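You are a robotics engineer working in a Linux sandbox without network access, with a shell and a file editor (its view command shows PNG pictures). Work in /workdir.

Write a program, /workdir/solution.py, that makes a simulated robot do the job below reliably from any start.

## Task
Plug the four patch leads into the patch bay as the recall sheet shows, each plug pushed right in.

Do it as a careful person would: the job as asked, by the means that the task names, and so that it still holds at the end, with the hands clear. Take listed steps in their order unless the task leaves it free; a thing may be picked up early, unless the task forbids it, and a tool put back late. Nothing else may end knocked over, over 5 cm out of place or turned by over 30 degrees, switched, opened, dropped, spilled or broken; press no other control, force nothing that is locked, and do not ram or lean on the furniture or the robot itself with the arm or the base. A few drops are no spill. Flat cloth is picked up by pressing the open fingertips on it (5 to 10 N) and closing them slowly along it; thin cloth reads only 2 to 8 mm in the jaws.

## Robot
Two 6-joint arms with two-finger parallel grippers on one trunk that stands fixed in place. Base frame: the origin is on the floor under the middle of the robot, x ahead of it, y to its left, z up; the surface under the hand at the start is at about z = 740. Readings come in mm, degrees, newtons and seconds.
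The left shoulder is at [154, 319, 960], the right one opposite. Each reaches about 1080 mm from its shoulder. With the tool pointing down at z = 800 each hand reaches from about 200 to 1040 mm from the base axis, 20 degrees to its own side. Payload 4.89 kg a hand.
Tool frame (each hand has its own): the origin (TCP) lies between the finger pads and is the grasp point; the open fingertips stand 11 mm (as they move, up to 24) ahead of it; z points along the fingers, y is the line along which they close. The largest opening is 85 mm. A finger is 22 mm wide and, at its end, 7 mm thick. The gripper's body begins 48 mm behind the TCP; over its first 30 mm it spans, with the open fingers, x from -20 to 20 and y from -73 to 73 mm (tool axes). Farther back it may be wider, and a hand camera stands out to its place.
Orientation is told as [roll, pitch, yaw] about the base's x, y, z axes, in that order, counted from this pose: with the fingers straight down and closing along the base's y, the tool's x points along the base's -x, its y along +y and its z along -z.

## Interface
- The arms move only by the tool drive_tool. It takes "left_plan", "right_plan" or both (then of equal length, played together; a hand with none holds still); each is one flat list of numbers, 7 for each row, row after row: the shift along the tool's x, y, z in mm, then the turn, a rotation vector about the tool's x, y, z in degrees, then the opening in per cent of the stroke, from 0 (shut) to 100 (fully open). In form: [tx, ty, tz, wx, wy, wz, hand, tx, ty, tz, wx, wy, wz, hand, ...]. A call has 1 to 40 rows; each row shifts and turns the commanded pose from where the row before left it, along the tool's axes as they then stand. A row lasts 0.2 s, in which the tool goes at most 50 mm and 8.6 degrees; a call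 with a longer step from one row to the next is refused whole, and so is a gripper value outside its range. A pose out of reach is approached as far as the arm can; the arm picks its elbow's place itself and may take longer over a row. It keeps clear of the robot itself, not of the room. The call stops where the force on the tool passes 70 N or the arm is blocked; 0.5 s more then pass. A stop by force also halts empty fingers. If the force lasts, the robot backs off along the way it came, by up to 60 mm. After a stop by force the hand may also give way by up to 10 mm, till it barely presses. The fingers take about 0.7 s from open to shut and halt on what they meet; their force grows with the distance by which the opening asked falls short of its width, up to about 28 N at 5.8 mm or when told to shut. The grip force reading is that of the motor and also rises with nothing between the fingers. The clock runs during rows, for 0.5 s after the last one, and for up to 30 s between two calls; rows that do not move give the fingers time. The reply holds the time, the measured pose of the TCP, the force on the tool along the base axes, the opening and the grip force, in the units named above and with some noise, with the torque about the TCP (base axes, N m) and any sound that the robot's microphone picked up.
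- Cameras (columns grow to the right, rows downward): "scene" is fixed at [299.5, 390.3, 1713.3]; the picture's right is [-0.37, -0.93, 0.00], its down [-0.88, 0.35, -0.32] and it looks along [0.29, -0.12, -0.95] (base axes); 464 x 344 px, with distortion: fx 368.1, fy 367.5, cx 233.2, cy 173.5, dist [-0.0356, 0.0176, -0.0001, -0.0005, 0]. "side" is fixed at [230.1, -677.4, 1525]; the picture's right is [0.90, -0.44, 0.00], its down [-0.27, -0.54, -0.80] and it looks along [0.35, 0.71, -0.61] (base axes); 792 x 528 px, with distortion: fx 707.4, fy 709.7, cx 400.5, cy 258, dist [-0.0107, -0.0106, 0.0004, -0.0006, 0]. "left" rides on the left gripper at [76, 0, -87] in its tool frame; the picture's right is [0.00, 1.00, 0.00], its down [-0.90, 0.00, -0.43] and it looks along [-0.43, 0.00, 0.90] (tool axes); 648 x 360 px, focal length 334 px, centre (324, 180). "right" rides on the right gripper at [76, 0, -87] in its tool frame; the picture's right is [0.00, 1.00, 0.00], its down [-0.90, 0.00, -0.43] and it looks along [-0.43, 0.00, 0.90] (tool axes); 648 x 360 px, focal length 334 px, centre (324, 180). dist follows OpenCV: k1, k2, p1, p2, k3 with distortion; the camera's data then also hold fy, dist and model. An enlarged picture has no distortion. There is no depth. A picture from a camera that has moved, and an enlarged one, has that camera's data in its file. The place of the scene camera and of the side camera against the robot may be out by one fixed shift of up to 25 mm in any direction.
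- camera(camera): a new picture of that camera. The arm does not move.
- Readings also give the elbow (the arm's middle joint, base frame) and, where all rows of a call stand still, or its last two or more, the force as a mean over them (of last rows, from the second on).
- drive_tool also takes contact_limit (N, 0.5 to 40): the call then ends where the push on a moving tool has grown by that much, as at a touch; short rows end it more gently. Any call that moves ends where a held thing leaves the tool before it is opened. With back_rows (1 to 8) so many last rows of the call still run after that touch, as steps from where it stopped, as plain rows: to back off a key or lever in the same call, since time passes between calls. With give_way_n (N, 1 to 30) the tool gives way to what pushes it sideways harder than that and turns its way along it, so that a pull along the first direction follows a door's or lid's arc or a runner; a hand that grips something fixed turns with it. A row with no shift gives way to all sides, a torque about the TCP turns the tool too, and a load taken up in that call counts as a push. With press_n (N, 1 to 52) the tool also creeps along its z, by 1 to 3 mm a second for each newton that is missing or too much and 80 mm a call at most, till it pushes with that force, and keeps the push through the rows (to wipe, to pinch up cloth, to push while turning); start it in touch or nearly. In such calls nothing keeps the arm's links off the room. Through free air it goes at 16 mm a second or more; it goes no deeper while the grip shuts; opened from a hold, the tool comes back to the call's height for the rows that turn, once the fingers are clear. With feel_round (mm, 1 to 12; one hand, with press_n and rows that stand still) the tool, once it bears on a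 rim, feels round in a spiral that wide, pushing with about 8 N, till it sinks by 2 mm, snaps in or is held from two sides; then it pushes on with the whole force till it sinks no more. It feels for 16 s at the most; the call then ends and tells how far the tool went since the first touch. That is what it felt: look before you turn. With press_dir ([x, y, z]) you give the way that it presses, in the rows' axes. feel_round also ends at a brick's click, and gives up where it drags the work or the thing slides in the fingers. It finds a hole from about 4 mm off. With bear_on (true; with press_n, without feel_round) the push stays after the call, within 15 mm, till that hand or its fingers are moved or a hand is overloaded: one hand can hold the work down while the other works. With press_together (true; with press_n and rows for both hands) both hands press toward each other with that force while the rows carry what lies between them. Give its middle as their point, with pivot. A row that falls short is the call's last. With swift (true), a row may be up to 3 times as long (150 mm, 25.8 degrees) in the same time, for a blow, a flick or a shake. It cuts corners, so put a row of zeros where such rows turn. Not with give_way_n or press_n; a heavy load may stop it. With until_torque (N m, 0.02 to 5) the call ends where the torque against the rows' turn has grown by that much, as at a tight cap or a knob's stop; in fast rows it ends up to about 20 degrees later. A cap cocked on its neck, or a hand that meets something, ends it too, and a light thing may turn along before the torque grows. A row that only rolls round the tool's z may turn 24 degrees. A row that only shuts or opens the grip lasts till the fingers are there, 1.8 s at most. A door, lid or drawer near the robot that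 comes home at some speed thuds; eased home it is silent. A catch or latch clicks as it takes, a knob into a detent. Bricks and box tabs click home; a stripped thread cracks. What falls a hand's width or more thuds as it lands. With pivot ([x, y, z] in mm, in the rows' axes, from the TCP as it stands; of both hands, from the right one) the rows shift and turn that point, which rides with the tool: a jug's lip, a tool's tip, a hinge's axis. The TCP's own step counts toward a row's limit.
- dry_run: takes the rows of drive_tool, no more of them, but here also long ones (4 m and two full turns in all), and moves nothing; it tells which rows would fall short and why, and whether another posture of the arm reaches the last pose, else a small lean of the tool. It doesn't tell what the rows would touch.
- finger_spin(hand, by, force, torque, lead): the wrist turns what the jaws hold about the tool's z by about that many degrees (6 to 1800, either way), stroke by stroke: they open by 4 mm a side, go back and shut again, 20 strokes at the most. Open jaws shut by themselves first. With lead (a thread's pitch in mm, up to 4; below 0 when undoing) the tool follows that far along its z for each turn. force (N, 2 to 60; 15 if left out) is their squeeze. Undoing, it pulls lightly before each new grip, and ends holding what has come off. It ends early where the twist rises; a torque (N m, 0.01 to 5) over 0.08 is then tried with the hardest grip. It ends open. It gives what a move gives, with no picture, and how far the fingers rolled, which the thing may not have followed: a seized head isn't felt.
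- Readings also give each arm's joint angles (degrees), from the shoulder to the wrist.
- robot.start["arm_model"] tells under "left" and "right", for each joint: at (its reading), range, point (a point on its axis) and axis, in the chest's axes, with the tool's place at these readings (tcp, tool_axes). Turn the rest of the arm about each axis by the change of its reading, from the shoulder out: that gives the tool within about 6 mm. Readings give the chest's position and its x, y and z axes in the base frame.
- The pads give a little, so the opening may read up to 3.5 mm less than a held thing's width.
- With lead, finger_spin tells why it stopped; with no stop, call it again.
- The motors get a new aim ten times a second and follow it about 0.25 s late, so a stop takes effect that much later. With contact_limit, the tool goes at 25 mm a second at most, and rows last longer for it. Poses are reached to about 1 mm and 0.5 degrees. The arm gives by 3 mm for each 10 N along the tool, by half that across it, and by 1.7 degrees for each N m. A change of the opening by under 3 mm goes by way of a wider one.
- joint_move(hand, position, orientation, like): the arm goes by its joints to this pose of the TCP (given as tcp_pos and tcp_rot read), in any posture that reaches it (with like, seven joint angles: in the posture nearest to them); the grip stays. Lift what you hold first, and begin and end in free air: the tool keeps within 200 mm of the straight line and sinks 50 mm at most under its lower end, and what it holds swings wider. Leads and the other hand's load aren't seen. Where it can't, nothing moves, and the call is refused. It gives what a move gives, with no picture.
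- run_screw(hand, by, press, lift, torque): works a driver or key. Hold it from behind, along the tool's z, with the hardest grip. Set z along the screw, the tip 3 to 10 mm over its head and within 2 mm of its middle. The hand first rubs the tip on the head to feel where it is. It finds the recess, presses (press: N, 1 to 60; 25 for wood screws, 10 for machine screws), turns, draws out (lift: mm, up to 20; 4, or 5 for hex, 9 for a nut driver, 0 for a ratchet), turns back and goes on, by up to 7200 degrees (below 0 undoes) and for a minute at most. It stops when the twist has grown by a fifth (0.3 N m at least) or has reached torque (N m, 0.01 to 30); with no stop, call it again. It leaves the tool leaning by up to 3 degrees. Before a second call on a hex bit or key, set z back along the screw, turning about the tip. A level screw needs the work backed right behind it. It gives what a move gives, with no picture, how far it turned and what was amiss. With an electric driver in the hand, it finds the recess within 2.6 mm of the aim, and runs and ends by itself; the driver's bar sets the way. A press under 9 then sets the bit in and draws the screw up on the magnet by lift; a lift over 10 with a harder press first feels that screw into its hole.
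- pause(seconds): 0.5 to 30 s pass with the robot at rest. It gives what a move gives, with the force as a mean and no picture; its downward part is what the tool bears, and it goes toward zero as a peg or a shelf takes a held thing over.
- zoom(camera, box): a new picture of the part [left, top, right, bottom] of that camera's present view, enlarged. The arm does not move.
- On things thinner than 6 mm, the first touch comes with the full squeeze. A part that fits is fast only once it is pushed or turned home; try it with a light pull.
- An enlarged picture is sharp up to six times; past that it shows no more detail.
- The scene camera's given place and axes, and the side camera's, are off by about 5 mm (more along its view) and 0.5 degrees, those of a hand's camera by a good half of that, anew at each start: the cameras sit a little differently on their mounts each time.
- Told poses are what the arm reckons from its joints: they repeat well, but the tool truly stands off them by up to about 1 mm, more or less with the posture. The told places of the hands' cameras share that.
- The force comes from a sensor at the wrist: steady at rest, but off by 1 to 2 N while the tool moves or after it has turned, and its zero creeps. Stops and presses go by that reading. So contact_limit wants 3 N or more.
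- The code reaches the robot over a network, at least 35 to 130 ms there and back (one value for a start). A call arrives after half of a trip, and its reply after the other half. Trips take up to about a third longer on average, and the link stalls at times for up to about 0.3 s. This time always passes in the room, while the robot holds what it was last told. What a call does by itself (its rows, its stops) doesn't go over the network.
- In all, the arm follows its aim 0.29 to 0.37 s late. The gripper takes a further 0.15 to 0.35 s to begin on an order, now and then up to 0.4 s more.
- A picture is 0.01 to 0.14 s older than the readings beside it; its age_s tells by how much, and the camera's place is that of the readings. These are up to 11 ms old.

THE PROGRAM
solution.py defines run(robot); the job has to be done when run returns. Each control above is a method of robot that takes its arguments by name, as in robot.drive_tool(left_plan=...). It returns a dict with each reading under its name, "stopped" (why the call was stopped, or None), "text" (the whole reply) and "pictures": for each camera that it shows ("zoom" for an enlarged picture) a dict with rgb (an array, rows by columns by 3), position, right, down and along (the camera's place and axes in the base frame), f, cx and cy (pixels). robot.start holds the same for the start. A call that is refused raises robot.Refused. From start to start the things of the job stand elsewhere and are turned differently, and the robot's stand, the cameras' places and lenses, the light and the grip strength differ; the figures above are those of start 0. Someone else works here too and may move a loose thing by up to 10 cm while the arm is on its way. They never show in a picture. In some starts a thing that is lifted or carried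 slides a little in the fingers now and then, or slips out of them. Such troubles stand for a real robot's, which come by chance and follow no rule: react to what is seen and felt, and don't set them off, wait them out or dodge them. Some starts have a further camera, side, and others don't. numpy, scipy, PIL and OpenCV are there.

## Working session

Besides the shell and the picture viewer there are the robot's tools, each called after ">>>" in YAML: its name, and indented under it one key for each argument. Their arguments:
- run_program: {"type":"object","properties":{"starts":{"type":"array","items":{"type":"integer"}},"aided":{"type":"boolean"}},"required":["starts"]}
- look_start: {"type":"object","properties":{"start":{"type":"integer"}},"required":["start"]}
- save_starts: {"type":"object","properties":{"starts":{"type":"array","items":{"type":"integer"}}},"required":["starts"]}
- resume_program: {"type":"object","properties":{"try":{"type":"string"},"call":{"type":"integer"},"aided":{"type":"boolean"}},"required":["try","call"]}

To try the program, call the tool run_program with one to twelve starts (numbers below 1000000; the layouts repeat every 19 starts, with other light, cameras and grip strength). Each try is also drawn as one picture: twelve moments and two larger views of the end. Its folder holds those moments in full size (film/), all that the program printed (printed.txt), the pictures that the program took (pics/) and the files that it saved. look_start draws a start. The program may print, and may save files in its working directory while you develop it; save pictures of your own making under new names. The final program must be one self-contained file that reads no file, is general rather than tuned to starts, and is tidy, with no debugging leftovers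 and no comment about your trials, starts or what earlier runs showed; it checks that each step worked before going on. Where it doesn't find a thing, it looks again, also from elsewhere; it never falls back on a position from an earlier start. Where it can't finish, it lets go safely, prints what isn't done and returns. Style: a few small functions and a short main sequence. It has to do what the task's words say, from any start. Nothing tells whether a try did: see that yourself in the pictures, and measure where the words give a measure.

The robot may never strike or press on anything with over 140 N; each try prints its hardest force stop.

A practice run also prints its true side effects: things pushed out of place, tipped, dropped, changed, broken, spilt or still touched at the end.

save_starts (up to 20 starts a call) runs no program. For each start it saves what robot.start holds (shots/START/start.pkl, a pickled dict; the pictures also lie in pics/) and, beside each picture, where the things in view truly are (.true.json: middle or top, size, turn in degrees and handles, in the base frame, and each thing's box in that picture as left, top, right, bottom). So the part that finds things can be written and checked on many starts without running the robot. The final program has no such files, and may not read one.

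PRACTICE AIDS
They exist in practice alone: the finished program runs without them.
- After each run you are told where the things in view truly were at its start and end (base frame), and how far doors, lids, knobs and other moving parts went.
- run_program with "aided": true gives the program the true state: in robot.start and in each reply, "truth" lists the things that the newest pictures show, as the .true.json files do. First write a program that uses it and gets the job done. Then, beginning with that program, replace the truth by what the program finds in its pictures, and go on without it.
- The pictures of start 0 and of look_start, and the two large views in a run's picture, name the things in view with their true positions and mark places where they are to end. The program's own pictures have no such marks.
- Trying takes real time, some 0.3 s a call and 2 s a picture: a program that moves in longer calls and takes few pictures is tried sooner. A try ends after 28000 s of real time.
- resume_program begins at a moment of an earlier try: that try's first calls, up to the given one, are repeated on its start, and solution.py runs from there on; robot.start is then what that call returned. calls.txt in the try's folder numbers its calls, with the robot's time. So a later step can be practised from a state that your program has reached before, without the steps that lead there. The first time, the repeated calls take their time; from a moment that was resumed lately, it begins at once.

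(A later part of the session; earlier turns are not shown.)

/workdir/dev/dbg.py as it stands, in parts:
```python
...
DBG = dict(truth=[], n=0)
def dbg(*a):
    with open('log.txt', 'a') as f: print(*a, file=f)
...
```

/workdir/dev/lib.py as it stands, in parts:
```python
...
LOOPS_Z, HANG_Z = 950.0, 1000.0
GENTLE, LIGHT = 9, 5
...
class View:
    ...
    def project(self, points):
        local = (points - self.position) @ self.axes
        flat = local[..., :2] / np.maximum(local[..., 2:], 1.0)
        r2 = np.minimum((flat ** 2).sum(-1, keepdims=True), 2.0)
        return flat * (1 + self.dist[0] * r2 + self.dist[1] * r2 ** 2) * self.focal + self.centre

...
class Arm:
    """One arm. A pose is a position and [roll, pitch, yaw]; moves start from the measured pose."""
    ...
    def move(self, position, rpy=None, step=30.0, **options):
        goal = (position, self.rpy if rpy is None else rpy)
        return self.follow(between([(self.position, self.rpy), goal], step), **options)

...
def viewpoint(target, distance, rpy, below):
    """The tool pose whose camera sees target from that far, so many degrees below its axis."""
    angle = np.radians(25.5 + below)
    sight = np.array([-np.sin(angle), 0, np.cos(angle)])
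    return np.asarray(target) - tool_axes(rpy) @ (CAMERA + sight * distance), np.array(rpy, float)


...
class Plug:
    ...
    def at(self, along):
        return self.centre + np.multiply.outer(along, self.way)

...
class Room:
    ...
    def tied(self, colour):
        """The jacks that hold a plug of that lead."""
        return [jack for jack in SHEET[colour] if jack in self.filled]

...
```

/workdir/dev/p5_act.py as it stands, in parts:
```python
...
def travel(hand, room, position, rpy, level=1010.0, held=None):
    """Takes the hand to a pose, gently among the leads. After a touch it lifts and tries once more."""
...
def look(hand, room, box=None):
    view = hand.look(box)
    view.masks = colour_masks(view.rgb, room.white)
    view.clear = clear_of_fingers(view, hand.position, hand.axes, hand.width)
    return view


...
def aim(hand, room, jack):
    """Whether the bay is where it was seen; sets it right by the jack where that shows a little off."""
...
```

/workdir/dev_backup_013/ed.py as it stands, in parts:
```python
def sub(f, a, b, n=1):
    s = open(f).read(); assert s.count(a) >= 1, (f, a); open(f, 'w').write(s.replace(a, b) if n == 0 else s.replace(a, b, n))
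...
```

```bash
cd /workdir/dev; cat p4_plan.py
```

```text
# ---------------------------------------------------------------- planning

def triad(first, second):
    third = unit(np.cross(first, second))
    return np.column_stack([first, np.cross(third, first), third])


def tool_for(held, plug, back):
    """The tool's position and axes that bring the held plug to the pose of plug, from the side back."""
    axes = triad(plug.way, back) @ triad(held.way, -UP).T
    return plug.centre - axes @ held.centre, axes


def hold(colour, slant, depth):
    """A plug in the tool's axes: its pin slants ahead on the camera's side, depth within the fingertips."""
    sin, cos = np.sin(np.radians(slant)), np.cos(np.radians(slant))
    inset = min(11.0, depth / max(2 * abs(sin), 1e-6))
    middle = np.array([(inset - 11) * np.sign(sin * cos), 0, 24 - (depth - inset * abs(sin)) / abs(cos)])
    return Plug(colour, middle + GRIP_BACK * np.array([cos, 0, sin]), [cos, 0, sin])


class Room:
    """What is known of the table: the bay, the wall, the leads, and which jacks hold their plugs."""

    def __init__(self, bay):
        self.bay, self.home = bay, bay.origin.copy()
        self.wall, self.kit, self.white = bay.origin[1] + 400, bay.origin[1] - 180, None
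        self.views, self.loose, self.clouds = [], [], {}
        self.filled, self.seated, self.doubted = set(), set(), []
        self.tried, self.last = {colour: [] for colour in SHEET}, None
        self.laid, self.missed, self.pushed = Counter(), Counter(), Counter()

    def plug_in(self, jack, height=0.0):
        colour = next(colour for colour, jacks in SHEET.items() if jack in jacks)
        return Plug(colour, self.bay.to_base(JACKS[LABELS.index(jack)] + UP * (BODY_LENGTH / 2 + height)), -UP)

    def without(self, jack):
        room = copy(self)
        room.filled = self.filled - {jack}
        return room

    def tied(self, colour):
        """The jacks that hold a plug of that lead."""
        return [jack for jack in SHEET[colour] if jack in self.filled]

    def lane(self, colour):
        """How far ahead of its jack a plug starts its straight way in."""
        return 100.0 if self.tied(colour) else 200.0

    def clearance(self, positions, axes, opening, held=None):
        """For each tool pose, the room that hand and arm have to everything but the loose leads."""
        hand = hand_spheres(opening)
        if held:
            hand = np.vstack([hand, np.column_stack([held.at([-10, 10, 25, 40]), [8, 8, 4, 4]])])
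        arm, spare = arm_spheres(positions, axes)
        centres = np.concatenate([positions[:, None] + hand[:, :3] @ axes.transpose(0, 2, 1), arm], 1)
        radii = np.concatenate([hand[:, 3], np.full(arm.shape[1], 54.0)])
        x, y, z = np.moveaxis(centres - [0, 0, TABLE_Z], -1, 0)
        local = self.bay.from_base(centres)
        outside = np.concatenate([abs(local[..., :2]) - BAY_HALF - 2, local[..., 2:] - 0.5], -1)
        gaps = [np.linalg.norm(np.maximum(outside, 0), axis=-1) + np.minimum(outside.max(-1), 0),
                np.where(z > radii, z + 20, z), self.wall - 8 - y, np.maximum(y - self.kit, z - 70),
                0.86 * (self.home[0] + 85 + 0.6 * z - x)]
        for jack in self.filled:
            offset = centres - self.plug_in(jack).centre
            offset[..., 2] = np.maximum(offset[..., 2] - 22, 0)
            gaps.append(np.linalg.norm(offset, axis=-1) - BODY_RADIUS)
        self.why = (np.array(gaps) - radii, spare)  # dbg
        return np.minimum((np.min(gaps, 0) - radii).min(1), spare)

    def crowding(self, positions, axes, opening, plug, colours):
        """For each tool pose, how deep the hand reaches into those leads, apart from plug itself."""
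        points = [np.zeros((1, 3))] + [self.plug_in(jack).at(np.arange(-65, -30, 5.0)) for jack in self.filled]
        for colour in colours:
            plugs = [other.at(np.arange(-15, 46, 5.0)) for other in self.loose if other.colour == colour]
            lead = np.concatenate([self.clouds[colour], *plugs])
            apart = cKDTree(plug.at(np.arange(-60, 46, 3.0))).query(lead)[0] > 14 * (colour == plug.colour)
            points.append(lead[apart])
        between_jaws = [[x, y, 22, 2] for x in (-7, 0, 7) for y in (-9, 9)]
        hand = np.vstack([between_jaws, hand_spheres(opening)])
        centres = positions[:, None] + hand[:, :3] @ axes.transpose(0, 2, 1)
        gaps = cKDTree(np.concatenate(points)).query(centres, distance_upper_bound=60)[0] - hand[:, 3]
        return np.clip(3 - gaps, 0, 8) @ np.where(np.arange(len(hand)) < len(between_jaws), 0.4, 0.025)

    def repeats(self, positions, axes, colour):
        """For each tool pose, how often one like it has been tried with that lead."""
        return sum((np.linalg.norm(positions - p, axis=1) < 30) & ((axes * a).sum((1, 2)) > 2.8)
                   for p, a in self.tried[colour])


class Grasp:
    """One way to take a plug, or a piece of its cable. A skew grasp turns it straight as the fingers shut."""

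    def __init__(self, part, slant, skew, roll, depth):
        level = UP if abs(part.way[2]) < 0.95 else np.array([-1.0, 0, 0])
        self.back = turn(part.way, roll) @ triad(part.way, level)[:, 1]
        way = turn(self.back, skew) @ part.way
        self.held = hold(part.colour, slant, depth)
        straight = Plug(part.colour, part.at(-GRIP_BACK) + GRIP_BACK * way, way)
        self.position, self.axes = tool_for(self.held, straight, self.back)
        self.plug, self.style, self.direct, self.on_cable = part, (slant, skew, roll, depth), False, False
        self.opening = OPENING + 0.45 * abs(skew) + 6 * (depth > 10)
        self.cost = (0.03 * abs(min(abs(slant), abs(180 - slant)) - 48) + 0.03 * abs(skew) + 0.005 * abs(roll)
                     + 0.3 * (8.5 - depth))


def best_insertion(room, held, jack):
    """The side from which the held plug best goes into the jack, and what that costs."""
    backs = np.array([-turn(UP, room.bay.yaw + azimuth)[:, 0] for azimuth in AZIMUTHS])
    positions, axes = map(np.array, zip(*[tool_for(held, room.plug_in(jack), back) for back in backs]))
    others = [colour for colour in SHEET if colour != held.colour]
    gap, cost = np.inf, 0.012 * abs(AZIMUTHS) + room.repeats(positions + UP * HOVER, axes, held.colour)
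    for up, out in [(0, 0), (20, 0), (25, 25), (60, 60)] + [(HOVER, d) for d in (0, 25, 50, room.lane(held.colour))]:
        shifted = positions + UP * up + backs * out
        gap = np.minimum(gap, room.clearance(shifted, axes, OPENING, held if up == HOVER else None))
        cost = cost + 0.2 * room.crowding(shifted, axes, OPENING, held, others)
    cost = np.where(gap > 0, cost + 0.1 * np.maximum(5 - gap, 0), np.inf)
    return backs[cost.argmin()], cost.min()


def free_grasps(room, part, skews, depths):
    """The grasps that hand and arm have room for, with what stands in their way added to their cost."""
    rolls = (0, 8, -8) + (25, -25, 45, -45, 70, -70, 100, -100, 140, -140, 180) * (int(part.centre[2]) > TABLE_Z + 12)
    grasps = [Grasp(part, *style) for style in product((-30, 0, 22, 35, 45, 55, 155, 180, 210), skews, rolls, depths)]
    grasps = [g for g in grasps if g.axes[2, 2] < -0.5 and abs(tool_rpy(g.axes)[2]) < 172]
    for opening, group in groupby(sorted(grasps, key=lambda g: g.opening), key=lambda g: g.opening):
        group = list(group)
        positions, axes, backs = (np.array([getattr(g, k) for g in group]) for k in ("position", "axes", "back"))
        gaps = np.min([room.clearance(positions + backs * d, axes, opening) for d in (0, 30, APPROACH)], 0)
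        costs = 2 * room.repeats(positions, axes, part.colour) + 0.1 * np.maximum(5 - gaps, 0)
        for distance, share in ((0, 1.0), (20, 0.3), (50, 0.3)):
            costs += share * room.crowding(positions + backs * distance, axes, opening, part, SHEET)
        unskewed = map(np.array, zip(*[tool_for(g.held, part, g.back) for g in group]))
        costs += 2 * room.crowding(*unskewed, 2 * BODY_RADIUS, part, [part.colour]) ** 2
        for grasp, gap, cost in zip(group, gaps, costs):
            if gap > 0:
                grasp.cost += cost
                yield grasp


def cable_grasps(room, plug):
    """Grasps on the cable, by which to draw out a plug that the fingers can't get at."""
    path = trace_cable(room.views, plug, 26)
    for k in range(3, 26, 3):
        piece = Plug(plug.colour, np.maximum(path[k], UP * (TABLE_Z + 3)), path[k - 2] - path[k + 2])
        for grasp in free_grasps(room, piece, (0,), (14.0, 7.0, 2.5)):
            grasp.held = Plug(plug.colour, (plug.centre - grasp.position) @ grasp.axes, plug.way @ grasp.axes)
            grasp.plug, grasp.on_cable, grasp.cost = plug, True, grasp.cost + 8 + 0.1 * k + 3 * room.laid[plug.colour]
            yield grasp


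def bend(room, grasp):
    """1 where the loose lead curls to the left of the plug's pin, seen from the hand; -1 to the right; else 0."""
    others = [plug.centre - grasp.plug.centre for plug in room.loose if plug.colour == grasp.plug.colour]
    return np.sign(np.cross(grasp.plug.way, sum(others)) @ grasp.back) if len(others) == 2 else 0


def kinks(room, grasp):
    """Whether the lead would curl away from its second jack, if this plug went into the first."""
    first, second = (JACKS[LABELS.index(jack)] for jack in SHEET[grasp.plug.colour])
    return (second - first)[1] * bend(room, grasp) > 0


def best_grasp(room, plug, jack):
    """The cheapest grasp, or None; one that doesn't lead into the jack costs a stop on the table."""
    inserting = {s: best_insertion(room, hold(plug.colour, s, 6.3), jack)[1] for s in (22, 35, 45, 55)}
    grasps = list(free_grasps(room, plug, (0, 15, -15, 30, -30), (8.5, 6.3, 4.0)))
    for grasp in grasps:
        onward = inserting.get(grasp.style[0], np.inf) if grasp.style[3] > 5 else np.inf
        direct = 0.5 * min(onward, 5) + 9 * kinks(room, grasp) if onward < np.inf else np.inf
        with_stop = 5 + 2 * kinks(room, grasp) + 3 * (len(room.tied(plug.colour)) + room.laid[plug.colour])
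        grasp.direct, grasp.cost = direct < with_stop, grasp.cost + min(direct, with_stop)
    if all(grasp.cost > 8 for grasp in grasps):
        grasps += cable_grasps(room, plug)
    return min(grasps, key=lambda grasp: grasp.cost, default=None)


def pulling_grasp(room, jack):
    """A grasp to pull out a plug that won't go home and to lay it down, or None."""
    grasps = free_grasps(room.without(jack), room.plug_in(jack, 4), (0,), (8.5, 6.3))
    return min(grasps, key=lambda grasp: grasp.cost, default=None)


def free_spot(room, held, curl):
    """Where to put the held plug down: propped before the bay if its lead is tied, else flat, curling toward the bay."""
    if room.tied(held.colour):
        places = [[-115, y, 28 - BAY_HEIGHT] for y in range(-40, 41, 20)]
        spots = [Plug(held.colour, room.bay.to_base(place), room.bay.axes @ [-4, 0, -3]) for place in places]
    else:
        spots = [Plug(held.colour, [*room.home[:2] + [x, 25 - curl * y], TABLE_Z + BODY_RADIUS], [0, -curl, 0])
                 for x, y in product((-205, -185), (75, 100, 125))]
    others = [room.clouds[colour] for colour in SHEET if colour != held.colour]
    others.append(room.bay.grid(np.arange(-56, 57, 8), np.arange(-110, 111, 10)).reshape(-1, 3))
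    others = cKDTree(np.concatenate(others)[:, :2])

    def cost(spot):
        poses = tool_for(held, spot, UP), tool_for(hold(held.colour, 45, 6.3), spot, UP)
        positions, axes = map(np.array, zip(*poses))
        cramped = max(-room.clearance(positions + UP * 3, axes, 40).min(), 0)
        free = others.query(spot.at([0, 30] if room.tied(held.colour) else [-240, -120, 0, 30])[:, :2])[0]
        return cramped + 0.05 * np.maximum(100 - free, 0).sum() + np.linalg.norm(spot.centre - room.home) / 150

    return min(spots, key=cost)


def settled(room, plug):
    """A plug that lies almost flat on the table does lie flat; on a tied lead it may well be raised a little."""
    if abs(plug.at([-15, 15])[:, 2] - TABLE_Z - BODY_RADIUS).max() < (2.5 if room.tied(plug.colour) else 4.5):
        return Plug(plug.colour, [*plug.centre[:2], TABLE_Z + BODY_RADIUS], plug.way * [1, 1, 0], plug.quality)
    return plug


def lead_jobs(room, colour, jack):
    """The ways to go on with a lead, each a cost, a jack and a grasp.

    Where its second plug can't be taken well, one way is to pull the first and put it in anew.
    """
    grasps = [best_grasp(room, settled(room, plug), jack) for plug in room.loose if plug.colour == colour]
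    jobs = [(grasp.cost + 16 * (1 - grasp.plug.quality), jack, grasp) for grasp in grasps if grasp]
    for first in room.tied(colour) if all(job[0] > 12 for job in jobs) and (jobs or room.missed[colour] > 1) else []:
        grasp = best_grasp(room.without(first), room.plug_in(first), first)
        jobs += [(grasp.cost + 11, first, grasp)] if grasp else []
    for c, j, g in jobs: dbg("  option", g.plug, j, g.style, g.direct, g.on_cable, round(c, 2))
    return jobs


def next_job(room):
    """The jack to fill next and the grasp for it. A front jack waits for the one behind it."""
    def delay(jack):
        behind = LABELS[LABELS.index(jack) % 5]
        return 12 * ORDER.index(jack) + 160 * (behind != jack and behind in ORDER and behind not in room.seated)

    best = (np.inf, None, None)
    waiting = [(colour, jack) for colour in SHEET for jack in [j for j in SHEET[colour] if j not in room.filled][:1]]
    for colour, jack in sorted(waiting, key=lambda entry: delay(entry[1])):
        if delay(jack) < best[0] or colour == room.last:
            cost, jack, grasp = min(lead_jobs(room, colour, jack), key=lambda job: job[0], default=(np.inf, jack, None))
            best = min(best, (delay(jack) + cost, jack, grasp), key=lambda job: job[0])
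    return best[1:]
```

```bash
cd /workdir/dev; cat p5_act.py; cat dbg.py; cat build.sh sum.sh
```

```text
# ---------------------------------------------------------------- moving and looking

def path_clearance(room, poses, opening, held=None):
    positions, axes = np.array([p for p, _ in poses]), np.array([tool_axes(r) for _, r in poses])
    return room.clearance(positions, axes, opening, held).min()


def route_to(hand, room, goal, level, held):
    """A way to the goal pose that crosses the table no lower than level."""
    start, routes = (hand.position, hand.rpy), []
    for inward in (0.0, 0.5, 1.0):
        raised = [(p + max(level - p[2], 0) * np.array([-inward, -0.2 * inward, 1]), r) for p, r in (start, goal)]
        front = np.array([room.home[0] - 210, room.home[1] + 40, level])
        for via in ([], [(front, (start[1] + goal[1]) / 2)], [(front, start[1]), (front, goal[1])]):
            routes.append(between([start, raised[0], *via, raised[1], goal], 25.0 if held else 45.0))
    route = max(routes, key=lambda poses: min(path_clearance(room, poses, hand.width, held), 0.0))
    dbg_route(room, route, routes, path_clearance(room, route, hand.width, held))
    if path_clearance(room, route, hand.width, held) < min(path_clearance(room, [start], hand.width, held), 0) - 30:
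        raise Trouble("the arm has no room on its way")
    return route


def travel(hand, room, position, rpy, level=1010.0, held=None):
    """Takes the hand to a pose, gently among the leads. After a touch it lifts and tries once more."""
    for _ in range(2):
        route = route_to(hand, room, (np.asarray(position, float), np.asarray(rpy, float)), level, held)
        if all(hand.follow(list(poses), rest=2, **{"contact_limit": GENTLE} if low else {})
               for low, poses in groupby(route, key=lambda pose: bool(room.views) and pose[0][2] < LOOPS_Z)):
            return
    raise Trouble("the hand was stopped on its way")


def look(hand, room, box=None):
    view = hand.look(box)
    view.masks = colour_masks(view.rgb, room.white)
    view.clear = clear_of_fingers(view, hand.position, hand.axes, hand.width)
    return view


def go_and_see(hand, room, target, distance, rpy, below=-10.0):
    """Aims the camera at target, from a place nearer to the robot where that is out of reach."""
    position, rpy = viewpoint(target, distance, rpy, below)
    for _ in range(30):
        if path_clearance(room, [(position, rpy)], hand.opening) > 5:
            break
        position = position - [8, 0, 3]
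    travel(hand, room, position, rpy, level=1010.0 if room.views else position[2])


def find_bay(robot, hand):
    """Finds the bay and sets the hand camera right by its jacks."""
    bay, score = spot_bay(View(robot.start["pictures"]["scene"]), [750, 200], 350)
    hand.move([*hand.position[:2], 1070], [0, 0, 0])
    for x, y in ((650, 180), (780, 180), (700, 0), (700, 300), (720, 160)):
        if score < 0.6:
            hand.move(*viewpoint([x, y, TABLE_Z], 520, [0, 0, 0], -10.0), rest=2)
            bay, score = spot_bay(hand.look(), [x, y], 250)
        if score < 0.6:
            continue
        room, pictures = Room(bay), []
        for distance, rpy in ((300, [0, 0, 0]), (200, [0, 10, -60]), (200, [0, -20, 0]), (200, [0, 10, 60])):
            go_and_see(hand, room, bay.origin, distance, np.add(rpy, [0, 0, bay.yaw]), 8.0)
            pictures.append(hand.look().picture)
        result, score = calibrate(pictures, bay), 0.0
        if result:
            room, hand.mount = Room(result[0]), result[1]
            room.white = label_white(View(pictures[0], hand.mount), room.bay)
            return room
    return None


def follow_bay(room):
    """Notes whether the bay has been moved, and which of its jacks show empty."""
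    spotted, score = max((spot_bay(view, room.bay.origin, 130) for view in room.views[1::2]), key=lambda s: s[1])
    bay, empty = refit_bay(room.views, spotted if score > 0.33 else room.bay)
    if sum(empty.values()) > 3 and np.linalg.norm(bay.to_base(JACKS) - room.bay.to_base(JACKS), axis=1).max() > 5:
        dbg("BAY MOVED", room.bay.origin, room.bay.yaw, "->", bay.origin, bay.yaw)
        room.bay = bay
    dbg("bay", round(score, 2), bay.origin - room.bay.origin, round(bay.yaw - room.bay.yaw, 1), dict(empty))
    room.filled -= {jack for jack in room.filled & set(empty)
                    if empty[jack] > 1 and standing_height(room.views, room.plug_in(jack)) is None}
    room.seated &= room.filled


def survey(hand, room, yaw):
    """Looks at the table from four sides and notes where the bay and the leads are."""
    views, near = [], sum(plug.centre[0] > room.home[0] - 200 for plug in room.loose)
    middle = room.home[:2] - [45 * (near + len(room.filled) < len(ORDER)), 0]
    for x, y, distance, pitch, roll in ((-90, 60, 500, -22, 0), (-85, 50, 530, 0, 20),
                                        (-70, 70, 470, 14, 0), (-85, 170, 520, 0, 0)):
        go_and_see(hand, room, [*middle + [x, y], TABLE_Z], distance, [roll, pitch, yaw])
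        if hand.opening:
            hand.grip(0.0)
        views.append(look(hand, room))
    first, room.views = not room.views, views
    follow_bay(room)
    room.clouds, spots = find_clouds(views, room.home)
    room.loose = [plug for colour in SHEET for plug in find_plugs(
        views, colour, spots[colour], [room.plug_in(jack) for jack in room.tied(colour)], room.doubted)]
    for plug, jack in product(room.loose, ORDER):
        if plug.colour == room.plug_in(jack).colour and np.linalg.norm(plug.centre - room.plug_in(jack, 5).centre) < 9:
            room.loose.remove(plug)
            room.filled.add(jack)
    for colour in SHEET:
        missing = len(room.tied(colour)) + sum(plug.colour == colour for plug in room.loose) < 2
        room.missed[colour] = missing * (room.missed[colour] + 1)
    if first:
        room.wall = find_wall(views[-1], room.bay) or room.wall
        room.kit = min([room.kit] + [plug.centre[1] - 40 for plug in room.loose])
    dbg_survey(hand, room)


def inspect(hand, room):
    """Looks at the plugs from low down, and doubts those that stand too high."""
    views = []
    for yaw in (-25, 25):
        go_and_see(hand, room, room.bay.origin + UP * 15, 300, [0, -30, room.bay.yaw + yaw], -5.0)
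        views.append(look(hand, room))
    room.seated -= {jack for jack in ORDER if (standing_height(views, room.plug_in(jack)) or 0) > 4}


# ---------------------------------------------------------------- handling a plug

def draw_back(hand, distance):
    """Takes the open hand back along its fingers; where a cable holds it, by another way first."""
    for way in (None, UP, -hand.axes[:, 1], hand.axes[:, 1], [-1, 0, 0]):
        if way is not None:
            hand.move(hand.position + 40 * np.array(way), step=20.0, contact_limit=LIGHT)
        start = hand.position
        if hand.move(start - hand.axes[:, 2] * distance, step=20.0, contact_limit=LIGHT):
            return
        dbg("TROUBLE caught")
        distance = max(distance - np.linalg.norm(hand.position - start), 30)
        hand.move(hand.position + hand.axes[:, 2] * 15, contact_limit=LIGHT)


def let_go(hand, distance):
    hand.grip(max(OPENING, hand.width))
    draw_back(hand, distance)


def back_off(hand):
    """Sets down what the hand holds and draws back."""
    if not hand.opening and hand.width > 1.5:
        hand.move([*hand.position[:2], min(hand.position[2], TABLE_Z + 30)], step=10.0, contact_limit=4)
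    let_go(hand, 60)


def confirm(hand, room, grasp):
    """The grasp set right by a close look at the plug."""
    view = look(hand, room)
    plug = fit_plug(room.views + [view, view], grasp.plug)
    dbg("close look", grasp.plug, "->", plug, Patch(view, plug).quality(plug), "true", dbg_near(hand, plug))
    if (Patch(view, plug).quality(plug) or 0) < 0.6:
        room.doubted.append(grasp.plug.centre)
        raise Trouble("the plug isn't where it was seen")
    return Grasp(settled(room, plug), *grasp.style)


def pick(hand, room, grasp):
    """Takes the plug and lifts it; gives its pose in the tool's axes."""
    hand.opening = grasp.opening
    travel(hand, room, grasp.position + grasp.back * APPROACH, tool_rpy(grasp.axes))
    least, most = (1.5, 9.5) if grasp.on_cable else (11.5, 16.5)
    grasp = grasp if grasp.on_cable else confirm(hand, room, grasp)
    poses = between([(hand.position, hand.rpy), (grasp.position + grasp.back * 8, tool_rpy(grasp.axes))], 15.0)
    if not hand.follow(poses, contact_limit=GENTLE):
        raise Trouble("something lies in the way to the plug")
    hand.move(grasp.position, tool_rpy(grasp.axes), step=4.0, contact_limit=6)
    hand.grip(0.0)
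    lift = UP if grasp.plug.centre[2] > room.bay.origin[2] else unit(grasp.back + UP)
    if not (least < hand.width < most and hand.move(hand.position + lift * APPROACH, step=15.0, contact_limit=18)):
        raise Trouble("the plug didn't come up with the fingers")
    return grasp.held


def lay_down(hand, room, held, curl):
    """Puts the held plug on the table. A loose lead is drawn along as it comes down, so that it lands stretched."""
    spot = free_spot(room, held, curl)
    dbg("lay down at", spot)
    position, axes = tool_for(held, spot, UP)
    if room.tied(held.colour):
        travel(hand, room, position + UP * 50, tool_rpy(axes), 845.0, held)
    else:
        travel(hand, room, position - spot.way * 200 + UP * 260, tool_rpy(axes) * UP, HANG_Z + 30, held)
        hand.move(position + UP * 25, tool_rpy(axes), step=20.0, contact_limit=GENTLE)
    hand.move(position, step=5.0, contact_limit=LIGHT)
    room.laid[held.colour] += 1
    room.loose = []
    let_go(hand, APPROACH)


def press(hand, force, rows, **options):
    """Presses straight down; tells whether the plug was heard to snap in."""
    hand.heard = ""
    hand.drive([STILL] * rows, press_n=force, press_dir=(-hand.axes[2]).tolist(), **options)
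    return "snap" in hand.heard


def sticks(hand):
    """Whether the held plug resists a light pull."""
    press(hand, 1, 5)
    return hand.width > 11.5 and not hand.move(hand.position + UP * 10, step=2.0, contact_limit=5)


def aim(hand, room, jack):
    """Whether the bay is where it was seen; sets it right by the jack where that shows a little off."""
    view, shifts = look(hand, room), {}
    for k, pixel in spot_holes(view, room.bay, 8).items():
        ray = view.ray(pixel)
        shifts[LABELS[k]] = view.position + ray * (room.bay.origin - view.position)[2] / ray[2] - room.bay.to_base(JACKS[k])
    dbg("aim", shifts.get(jack), len(shifts))
    if jack in shifts and np.linalg.norm(shifts[jack]) > 1.5:
        room.bay = Frame(room.bay.origin + shifts[jack], room.bay.yaw)
    return jack in shifts or any(np.linalg.norm(shift) < 2.5 for shift in shifts.values())


def enter(hand, room, held, jack, back):
    """From over the jack, pushes the held plug in and lets go of it; tells whether it went in."""
    seen = held_pose(look(hand, room, [180, 160, 468, 320]), hand.position, hand.axes, held)
    dbg("in hand: expected", held, "seen", seen)
    position, axes = tool_for(seen if seen.quality > 1.8 else held, room.plug_in(jack, PIN_LENGTH + 3), back)
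    hand.move(position, tool_rpy(axes), step=8.0, contact_limit=GENTLE)
    snapped = press(hand, 17, 5, feel_round=6)
    if not snapped and not sticks(hand):
        return False
    snapped = snapped or press(hand, 18, 10)
    dbg("pressed", hand.position - position + UP * 32, snapped)
    room.filled.add(jack)
    let_go(hand, 110)
    if (standing_height([look(hand, room)], room.plug_in(jack)) or 0) < 4 and snapped:
        room.seated.add(jack)
    return True


def insert(hand, room, held, jack):
    """Carries the held plug to the jack and puts it in. Where that fails, the plug is still held.

    A loose lead is lifted till its other plug hangs; let down far out, that ends propped against the bay.
    """
    back, cost = best_insertion(room, held, jack)
    dbg("insert", jack, "back", back * 100, cost)
    if cost == np.inf:
        return False
    position, axes = tool_for(held, room.plug_in(jack, HOVER), back)
    rpy, lane = tool_rpy(axes), position + back * room.lane(held.colour)
    room.tried[held.colour].append((position, axes))
    travel(hand, room, lane, rpy, 845.0 if room.tied(held.colour) else HANG_Z + 30, held)
    if hand.move(position, rpy, step=15.0, contact_limit=LIGHT) and aim(hand, room, jack):
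        if enter(hand, room, held, jack, back):
            room.tried[held.colour].pop()
            return True
        hand.move(position, rpy, step=8.0, contact_limit=18)
    dbg("TROUBLE no entry")
    if hand.width < 11.5 or not hand.move(position + back * 100, rpy, step=15.0, contact_limit=LIGHT):
        raise Trouble("the plug was lost at the jack")
    return False


def push_home(hand, room, jack):
    """Takes a plug that stands in its jack by the neck, and pushes on the end of its body."""
    home = room.plug_in(jack)
    way = hold(home.colour, 50, 0.0).way
    held = Plug(home.colour, [9, 0, 22] + (BODY_LENGTH / 2 + 5) * way, way)
    back, cost = best_insertion(room.without(jack), held, jack)
    dbg("JOB push home", jack, back * 100, cost)
    room.pushed[jack] += 1
    if cost == np.inf:
        raise Trouble("there is no room to push the plug home")
    position, axes = tool_for(held, home, back)
    hand.opening = OPENING
    travel(hand, room, position - axes[:, 2] * 80, tool_rpy(axes))
    height = standing_height([look(hand, room)], home) or 0
    hand.move(position + UP * max(height, 0), step=10.0, contact_limit=GENTLE)
    hand.grip(0.0)
    if hand.width < 3:
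        room.filled.remove(jack)
    elif press(hand, 24, 12) or (hand.width < 10 and hand.position[2] < position[2] + 2.5):
        room.seated.add(jack)
    dbg("pushed", hand.position - position, hand.width, jack in room.seated)
    let_go(hand, 110)


# ---------------------------------------------------------------- the job

def work(hand, room):
    """Does the next thing that is left to do; tells whether it found any."""
    jack = min(room.filled - room.seated, key=ORDER.index, default=None)
    if jack and room.pushed[jack] < 2:
        push_home(hand, room, jack)
        return True
    jack, grasp = (jack, pulling_grasp(room, jack)) if jack else next_job(room)
    if grasp:
        dbg("JOB", jack, grasp.plug, grasp.style, grasp.direct, grasp.on_cable, round(grasp.cost, 1))
        room.last, room.pushed[jack] = grasp.plug.colour, 0
        room.tried[room.last].append((grasp.position, grasp.axes))
        room.seated.discard(jack)
        held = pick(hand, room, grasp)
        room.filled.discard(jack)
        if not (grasp.direct and insert(hand, room, held, jack)):
            lay_down(hand, room, held, bend(room, grasp) or 1)
    return bool(grasp)


def run(robot):
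    hand = Arm(robot, "left")
    Arm(robot, "right").move([400, -380, 1120], [0, 0, 0])
    room, setbacks = find_bay(robot, hand), 0
    if not room:
        print("Not done: the patch bay wasn't found.")
        return
    for _ in range(20):
        try:
            survey(hand, room, (0, -30, 30)[setbacks % 3])
            if len(room.seated) == len(ORDER):
                inspect(hand, room)
            if len(room.seated) == len(ORDER) or setbacks > 7:
                break
            if hand.reply["time"] > 1000: break  # dbg
            setbacks += not work(hand, room)
        except (Trouble, robot.Refused) as trouble:
            dbg("TROUBLE", trouble)
            setbacks += 1
            back_off(hand)
    hand.move(hand.position + [-80, 0, 0], contact_limit=GENTLE)
    hand.move([*hand.position[:2], 1080], contact_limit=GENTLE)
    missing = [jack for jack in ORDER if jack not in room.seated]
    print("Not done: no plug is home in " + ", ".join(missing) if missing else "All four leads are plugged in.")


import pickle
np.set_printoptions(precision=1, suppress=True, linewidth=220)
DBG = dict(truth=[], n=0)
def dbg(*a):
    with open('log.txt', 'a') as f: print(*a, file=f)
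def dbg_log(a, options):
    r = a.reply
    extra = [l for l in r['text'].split('\n') if not l.startswith(('left', 'right', 'chest', 'time', 'stops so far'))]
    dbg('   .', r['time'], a.side[0], a.position, a.rpy, 'F', a.force, 'w', a.width, r[a.side + '_gripper_force'], [k for k in options], (r['stopped'] or '')[:200], [e[:300] for e in extra if not e.startswith('stopped')] or '')
def dbg_picture(a, r):
    DBG['truth'] = r.get('truth', []); DBG['n'] += 1
    DBG.setdefault('recent', []).append(DBG['truth'])
    pic = list(r['pictures'].values())[0]
    with open('data.pkl', 'ab') as f:
        pickle.dump(dict(n=DBG['n'], truth=DBG['truth'], position=a.position, rpy=a.rpy, width=a.width, mount=a.mount, pic={k: v for k, v in pic.items() if k != 'rgb'}), f)
    dbg('   picture', DBG['n'])
def dbg_true(tr):
    out = []
    for col in SHEET:
        L = [t for t in tr if t['name'] == col + ' patch lead']
        for t in tr:
            if t['name'] == col + ' plug' and L:
                c = np.array(t['centre']); ends = [e for e in L[0]['corners'] if abs(np.linalg.norm(c - e) - 34) < 2.5]
                if ends:
                    e = min(ends, key=lambda e: abs(np.degrees(np.arccos(unit(np.array(e) - c)[2])) - t['tilt']) / 3 + abs(np.linalg.norm(c - e) - 34))
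                    out.append(Plug(col, c - 9.5 * unit(c - e), c - e))
    return out
def dbg_plugs(hand, room):
    out = []
    for tr in DBG['recent'][-4:][::-1]:
        out += [p for p in dbg_true(tr) if all(np.linalg.norm(p.centre - q.centre) > 6 for q in out)]
    return [p for p in out if all(np.linalg.norm(p.centre - room.plug_in(j).centre) > 10 for j in room.seated)]
def dbg_near(hand, plug):
    P = [p for p in dbg_true(DBG['truth']) if p.colour == plug.colour and np.linalg.norm(p.centre - plug.centre) < 30]
    return min(P, key=lambda p: np.linalg.norm(p.centre - plug.centre)) if P else plug
def dbg_held(hand, held):
    p = dbg_near(hand, Plug(held.colour, hand.position + hand.axes @ held.centre, hand.axes @ held.way, -1))
    return Plug(p.colour, (p.centre - hand.position) @ hand.axes, p.way @ hand.axes, p.quality)
def dbg_survey(hand, room):
    T = []
    for tr in DBG['recent'][-4:][::-1]:
        T += [(t['name'][0], np.array(t['centre'])) for t in tr if t['name'].endswith(' plug') and all(np.linalg.norm(np.array(t['centre']) - q) > 4 for _, q in T)]
    err = lambda p: min([np.linalg.norm(p.at(9.5) - q) for c, q in T if c == p.colour[0]] + [99])
    dbg("SURVEY wall", round(room.wall), "kit", round(room.kit), sorted(room.seated), sorted(room.filled - room.seated), ' '.join(f"{p.colour[0]}{p.quality * 100:.0f}" + (f"(e{err(p):.0f})" if T and err(p) > 6 else '') for p in room.loose), 'missing', 8 - len(room.filled) - len(room.loose))
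    dbg("   loose", room.loose)
def dbg_route(room, route, routes, gap):
    g, spare = room.why; k = np.unravel_index(g.argmin(), g.shape)
    dbg("travel", [i for i, r in enumerate(routes) if r is route][0], round(gap, 1), *(["TIGHT", "spare", round(spare.min()), spare.argmin(), (['bay', 'table', 'wall', 'kit', 'sheet'] + ['plug'] * 8)[k[0]], round(g.min()), 'row', k[1], 'of', g.shape[1], 'sphere', k[2] - g.shape[2]] if gap < -3 else []))
cd /workdir/dev; cat p0_head.py p1_bay.py p2_arm.py p3_see.py p4_plan.py p5_act.py dbg.py > lib.py; cp lib.py ../solution.py
for d in "$@"; do echo "== $d: $(tail -n 3 $d/printed.txt | cut -c1-200)"; grep 'JOB\|TROUBLE\|pressed.*False\|lay down\|MOVED\|missing [1-9]\|(e[0-9]' $d/log.txt | sed 's/ \+/ /g; s/SURVEY wall [0-9]* kit [-0-9]* \[.*\] \[.*\] /  seen /' | cut -c1-${W:-110}; done
```

```bash
cd /workdir/dev; cp -r ../dev ../dev_backup_018; cat ed.py rd.py t17.py; grep -h '^insert' ../runs/01[458]*/log.txt | awk '{print $2,$3,$4,$5,$6,$7}' | sed 's/\[//g' | python3 -c "
import sys,re,collections,math
d=collections.defaultdict(list)
for l in sys.stdin:
    j=l.split('back')[0].strip(); n=[float(x) for x in re.findall(r'-?\d+\.?\d*',l.split('back')[1])]
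    d[j].append(round(math.degrees(math.atan2(-n[1],-n[0]))))
for j in d: print(j,d[j])"; grep -h '^calib' ../runs/01[458]*/log.txt | cut -c1-60
```

```text
def sub(f, a, b, n=1):
    s = open(f).read(); assert s.count(a) >= 1, (f, a); open(f, 'w').write(s.replace(a, b) if n == 0 else s.replace(a, b, n))
def tail(f, a, b):
    s = open(f).read(); open(f, 'w').write(s[:s.index(a)] + b)
def func(f, name, b):
    import re
    s = open(f).read(); m = re.search(r'^(def|class) ' + name + r'\b.*?(?=^\S|\Z)(?<=\n)', s, re.S | re.M)
    i = m.start(); n = re.search(r'\n\n\n(?=\S)|\Z', s[i:]); open(f, 'w').write(s[:i] + b.strip('\n') + (s[i + n.start():] or '\n'))
import pickle,glob,cv2,sys,numpy as np
def records(d):
    out=[]
    with open(d+'/data.pkl','rb') as f:
        while True:
            try: out.append(pickle.load(f))
            except EOFError: break
    fs=[f for f in sorted(glob.glob(d+'/pics/*.png'),key=lambda f:int(f.split('/')[-1].split('_')[0])) if not f.split('/')[-1].startswith('000_') and f.endswith(('_left.png','_zoom.png'))]
    fs=fs[-len(out):]
    for r,f in zip(out,fs): r['file']=f
    return out
def pic(r):
    p=dict(r['pic']); p['rgb']=cv2.imread(r['file'])[...,::-1].copy(); return p
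def montage(ims,cols,sc,name='/workdir/dev/m.png'):
    ims=[cv2.resize(i,None,fx=sc,fy=sc,interpolation=cv2.INTER_AREA) for i in ims]
    while len(ims)%cols: ims.append(ims[0]*0)
    cv2.imwrite(name,np.vstack([np.hstack(ims[i:i+cols]) for i in range(0,len(ims),cols)]))
if __name__=='__main__':
    R=records(sys.argv[1]); ims=[]
    for n in sys.argv[4:]:
        im=cv2.imread(R[int(n)-1]['file']); cv2.putText(im,n,(5,25),0,0.8,(0,255,255),2); ims.append(im)
    montage(ims,int(sys.argv[2]),float(sys.argv[3]))
from surv import *
import sys
num=lambda s:[float(x) for x in re.findall(r'-?\d+\.?\d*',s)]
def parse(s):
    m=re.search(r'<(\w+) \[(.*?)\] \[(.*?)\] q([-\d.]+)>',s); return Plug(m[1],num(m[2]),num(m[3]),float(m[4]))
def cases(d):
    R=records(d); L=open(d+'/log.txt').read().split('\n'); out=[]
    for i,l in enumerate(L):
        if l.startswith('JOB') and 'push' not in l: job=l
        if l.startswith('close look'): cl=l
        if l.startswith('   picture'): n=int(l.split()[1])
        if l.startswith('in hand'):
            exp,seen=parse(l),parse(l[l.index('seen'):]); r=R[n-1]; A=tool_axes(r['rpy'])
            T=[Plug(p.colour,(p.centre-r['position'])@A,p.way@A) for p in dbg_true(r['truth']) if p.colour==exp.colour]
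            T=[p for p in T if np.linalg.norm(p.centre-exp.centre)<25]
            res=next((x for x in L[i:] if x.startswith(('pressed','TROUBLE'))),'')
            feel=next((x for x in L[i:i+4] if 'feel_round' in x),'')
            out.append(dict(n=n,r=r,R=R,exp=exp,seen=seen,true=T[0] if T else None,job=job,cl=cl,res=res,feel=feel))
    return out
ang=lambda p:np.degrees(np.arctan2(p.way[2],p.way[0]))
if __name__=='__main__':
  for d in sys.argv[1:]:
    print(d)
    for c in cases(d):
        t=c['true']; j=c['job']; st=re.search(r'\(.*\)',j)[0]; p=parse(c['cl'][c['cl'].index('->'):]); pt=parse(c['cl'][c['cl'].index('true'):])
        w=re.search(r'first touch: (\[.*?\])',c['feel'])
        if t is None: print('  no truth',j[:14]); continue
        e=t.at(44.5)-c['seen'].at(44.5); tw=np.cross([0,1,0],c['seen'].way)
        print(f"  {c['n']:3d} {j[4:9]} {p.colour[0]} {st:20s} lay {np.degrees(np.arcsin(p.way[2])):5.1f} true {np.degrees(np.arcsin(pt.way[2])):5.1f} | pitch err {ang(t)-ang(c['exp']):5.1f} yaw {np.degrees(t.way[1]):4.1f} tip toward {e@tw:5.1f} y {e[1]:4.1f} along {e@c['seen'].way:4.1f} slid {(t.centre-c['exp'].centre)@t.way:4.1f} q{c['seen'].quality:.1f} {w and w[1]} {'ok' if 'True' in c['res'] else c['res'][:7]}")
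KEYS [12, -26, -6, 12, 13, 13, -3, -1, 12, 12, 12, -18, 2, 3, -3]
CH 1 [12, -16, -6, -3, -1, 29, 2, 52, -28, -48, 22, 2, -28, 3, -3]
AMP [12, -6, -6, -3, -1, 12, 2, 3, -3]
BASS [-38, -46, -36, -33, -31, -28, -27, -33]
CH 3 [12, -16, -6, -3, -1, 2, 3, -27, -47, -3]
MIC [12, -26, -6, -3, -1, -1, -28, -3]
COMP [12, -26, -6, -1, -8, -3]
ECHO [12, -16, -6, -11, 2, 3, -13]
calib [717.3 197.4 790.7  11.6   0.6   2.5  -4.2  -0.1   0. 
calib [757.8 251.5 790.3 -16.5  -0.3  -0.5  -5.3   0.1   0.1
calib [808.2 149.7 789.2  -6.2  -2.4  -1.3  -0.2   0.2  -0. 
calib [800.8 131.2 789.5  11.8  -1.    1.6   1.5   0.1   0.2
calib [742.1 167.7 790.4  -3.   -3.   -0.5   5.8   0.   -0.3
calib [905.6 215.5 789.5  -0.6  -0.6   0.8  -6.   -0.4   0.3
calib [800.7 131.2 789.3  11.8  -1.2   1.1   1.8  -0.    0.3
calib [767.8 240.  788.3   1.9   1.5   1.9  -2.3   0.    0.1
calib [887.1 119.5 789.6   2.9   3.   -1.6  -4.7   0.2  -0.1
calib [799.2 129.7 789.   -3.2  -2.1   0.5   0.2   0.   -0.2
```

```bash
cd /workdir/dev; python3 - <<'E'
from ed import *
sub('rd.py',"('_left.png','_zoom.png')","('_left.png','_right.png','_zoom.png')")
sub('p5_act.py','''    travel(hand, room, lane, rpy, 845.0 if room.tied(held.colour) else HANG_Z + 30, held)
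    if hand.move(position, rpy, step=15.0, contact_limit=LIGHT) and aim(hand, room, jack):
''','''    travel(hand, room, lane, rpy, 845.0 if room.tied(held.colour) else HANG_Z + 30, held)
    dbg_watch(hand, room, held, "lane")
    if hand.move(position, rpy, step=15.0, contact_limit=LIGHT) and aim(hand, room, jack):
        dbg_watch(hand, room, held, "hover")
''')
sub('p5_act.py','''    Arm(robot, "right").move([400, -380, 1120], [0, 0, 0])
''','''    watcher = Arm(robot, "right")
    watcher.move([400, -380, 1120], [0, 0, 0])
''')
sub('p5_act.py','''    for _ in range(20):
        try:
''','''    watcher.move(*viewpoint(room.home - [70, 0, 0], 560, [0, -54, 85], -12.0), rest=3)
    room.watcher, room.side = watcher, watcher.look()
    watcher.look(box_around(room.side, room.home, 110))
    for _ in range(20):
        try:
''')
sub('p5_act.py','''def go_and_see(''','''def box_around(view, point, size):
    """The part of the picture that shows so many mm on each side of the point."""
    half = size * view.focal[0] / np.linalg.norm(point - view.position) * np.array([1.8, 1.0])
    centre = np.clip(view.project(point), half, view.rgb.shape[1::-1] - half)
    return np.round([*centre - half, *centre + half]).astype(int).tolist()


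def go_and_see(''')
open('dbg.py','a').write('''def dbg_watch(hand, room, held, tag):
    dbg("watch", tag, held, DBG['n'] + 1)
    room.watcher.look(box_around(room.side, hand.position + hand.axes @ held.at(8), 65))
    if tag == "lane": hand.look([160, 140, 488, 322])
''')
sub('p5_act.py','hand.reply["time"] > 1000','hand.reply["time"] > 200')
E
sh build.sh
```

```text
(no output)
```

>>> run_program:
  starts: [1]
  aided: true

```text
start 1: the program ran to its end; ended at 286 s after 115 calls; force stops 0; side effects: none; picture: runs/019_start1/film.png
truly, at the start (base frame, mm): red patch lead middle [680.0, 480.0, 744.0]; red plug middle [596.0, 402.0, 747.0], turned -84.0 degrees; red plug middle [571.0, 443.0, 747.0], turned -107.0 degrees; yellow patch lead middle [750.0, 571.0, 744.0]; yellow plug middle [640.0, 537.0, 747.0], turned -112.0 degrees; yellow plug middle [636.0, 585.0, 747.0], turned 110.0 degrees; blue patch lead middle [591.0, 255.0, 744.0]; blue plug middle [639.0, 150.0, 747.0], turned -147.0 degrees; blue plug middle [593.0, 139.0, 747.0], turned -8.0 degrees; green patch lead middle [527.0, 209.0, 744.0]; green plug middle [539.0, 94.0, 747.0], turned -19.0 degrees; green plug middle [492.0, 100.0, 747.0], turned -20.0 degrees; thumb nut middle [525.0, 0.0, 747.0], turned 90.0 degrees; slider cap middle [590.0, 0.0, 747.0], turned -90.0 degrees; knob middle [525.0, -55.0, 748.0], turned -90.0 degrees; thumb nut middle [590.0, -55.0, 747.0], turned 90.0 degrees
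truly, at the end (base frame, mm): red patch lead middle [680.0, 480.0, 744.0]; red plug middle [596.0, 402.0, 747.0], turned -84.0 degrees; red plug middle [571.0, 443.0, 747.0], turned -107.0 degrees; yellow patch lead middle [750.0, 571.0, 744.0]; yellow plug middle [640.0, 537.0, 747.0], turned -112.0 degrees; yellow plug middle [636.0, 585.0, 747.0], turned 110.0 degrees; blue patch lead middle [795.0, 202.0, 877.0]; blue plug middle [735.0, 233.0, 796.0], turned 28.0 degrees; blue plug middle [779.0, 231.0, 796.0], turned 1.0 degrees; green patch lead middle [770.0, 226.0, 852.0]; green plug middle [777.0, 157.0, 796.0], turned -4.0 degrees; green plug middle [660.0, 213.0, 762.0], turned -23.0 degrees; synth case middle [720.0, -265.0, 770.0], turned -90.0 degrees; knob middle [590.0, -110.0, 748.0], turned -90.0 degrees; envelope module middle [720.0, -85.0, 763.0], turned -90.0 degrees; power board middle [585.0, -265.0, 747.0], turned -88.0 degrees
Not done: no plug is home in BASS, CH 3, MIC, COMP, ECHO
```

```bash
cd /workdir/dev; W=130 sh sum.sh ../runs/019*; grep -n ' r \[\|^watch' ../runs/019_start1/log.txt | cut -c1-150; python3 t17.py ../runs/019_start1; python3 rd.py ../runs/019_start1 3 0.75 5 6 $(grep '^watch' ../runs/019_start1/log.txt | awk '{print $NF; if ($2=="lane") print $NF+1}' | head -7)
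```

```text
== ../runs/019_start1: Not done: no plug is home in BASS, CH 3, MIC, COMP, ECHO
JOB KEYS <blue [590. 149.7 747. ] [ 19. -98. -0.] q0.97> (45, 0, 0, 6.3) True False 0.8
JOB CH 1 <blue [677.7 188.2 768.6] [-77. 24. -59.] q0.98> (45, 0, -8, 8.5) True False 0.5
JOB AMP <green [539.9 104.6 747. ] [-13. -99. 0.] q1.00> (55, 0, 0, 6.3) True False 1.1
1:   . 4.4 r [ 400.7 -379.6 1119.4] [ 0.   0.  -0.1] F [ 0.3 -0.1  0.1] w 85.3 0.0 []  
16:   . 25.6 r [ 651.4 -167.5 1013.3] [ -0.3 -54.1  85.2] F [-2.9  1.7 -0.3] w 85.3 0.1 []  
52:watch lane <blue [-2.3  0.  23.8] [71.  0. 71.] q1.00> 12
58:watch hover <blue [-2.3  0.  23.8] [71.  0. 71.] q1.00> 15
100:watch lane <blue [-0.7  0.  22.2] [71.  0. 71.] q1.00> 23
106:watch hover <blue [-0.7  0.  22.2] [71.  0. 71.] q1.00> 26
151:watch lane <green [-3.7  0.  23.4] [57.  0. 82.] q1.00> 34
157:watch hover <green [-3.7  0.  23.4] [57.  0. 82.] q1.00> 37
../runs/019_start1
   16 KEYS  b (45, 0, 0, 6.3)      lay  -0.0 true   0.0 | pitch err   0.1 yaw -1.5 tip toward  -0.3 y -1.4 along -0.9 slid  1.1 q2.8 [-0.3, -0.2, -13.8] ok
   27 CH 1  b (45, 0, -8, 8.5)     lay -36.2 true -36.3 | pitch err  -0.1 yaw  0.0 tip toward  -0.4 y -0.4 along -0.7 slid  0.6 q2.7 [-0.9, -0.1, -13.2] ok
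   38 AMP < g (55, 0, 0, 6.3)      lay   1.1 true   0.0 | pitch err  -0.1 yaw  1.6 tip toward  -0.1 y  1.0 along -0.5 slid  1.1 q2.9 [-1.1, 0.2, -18.9] ok
```

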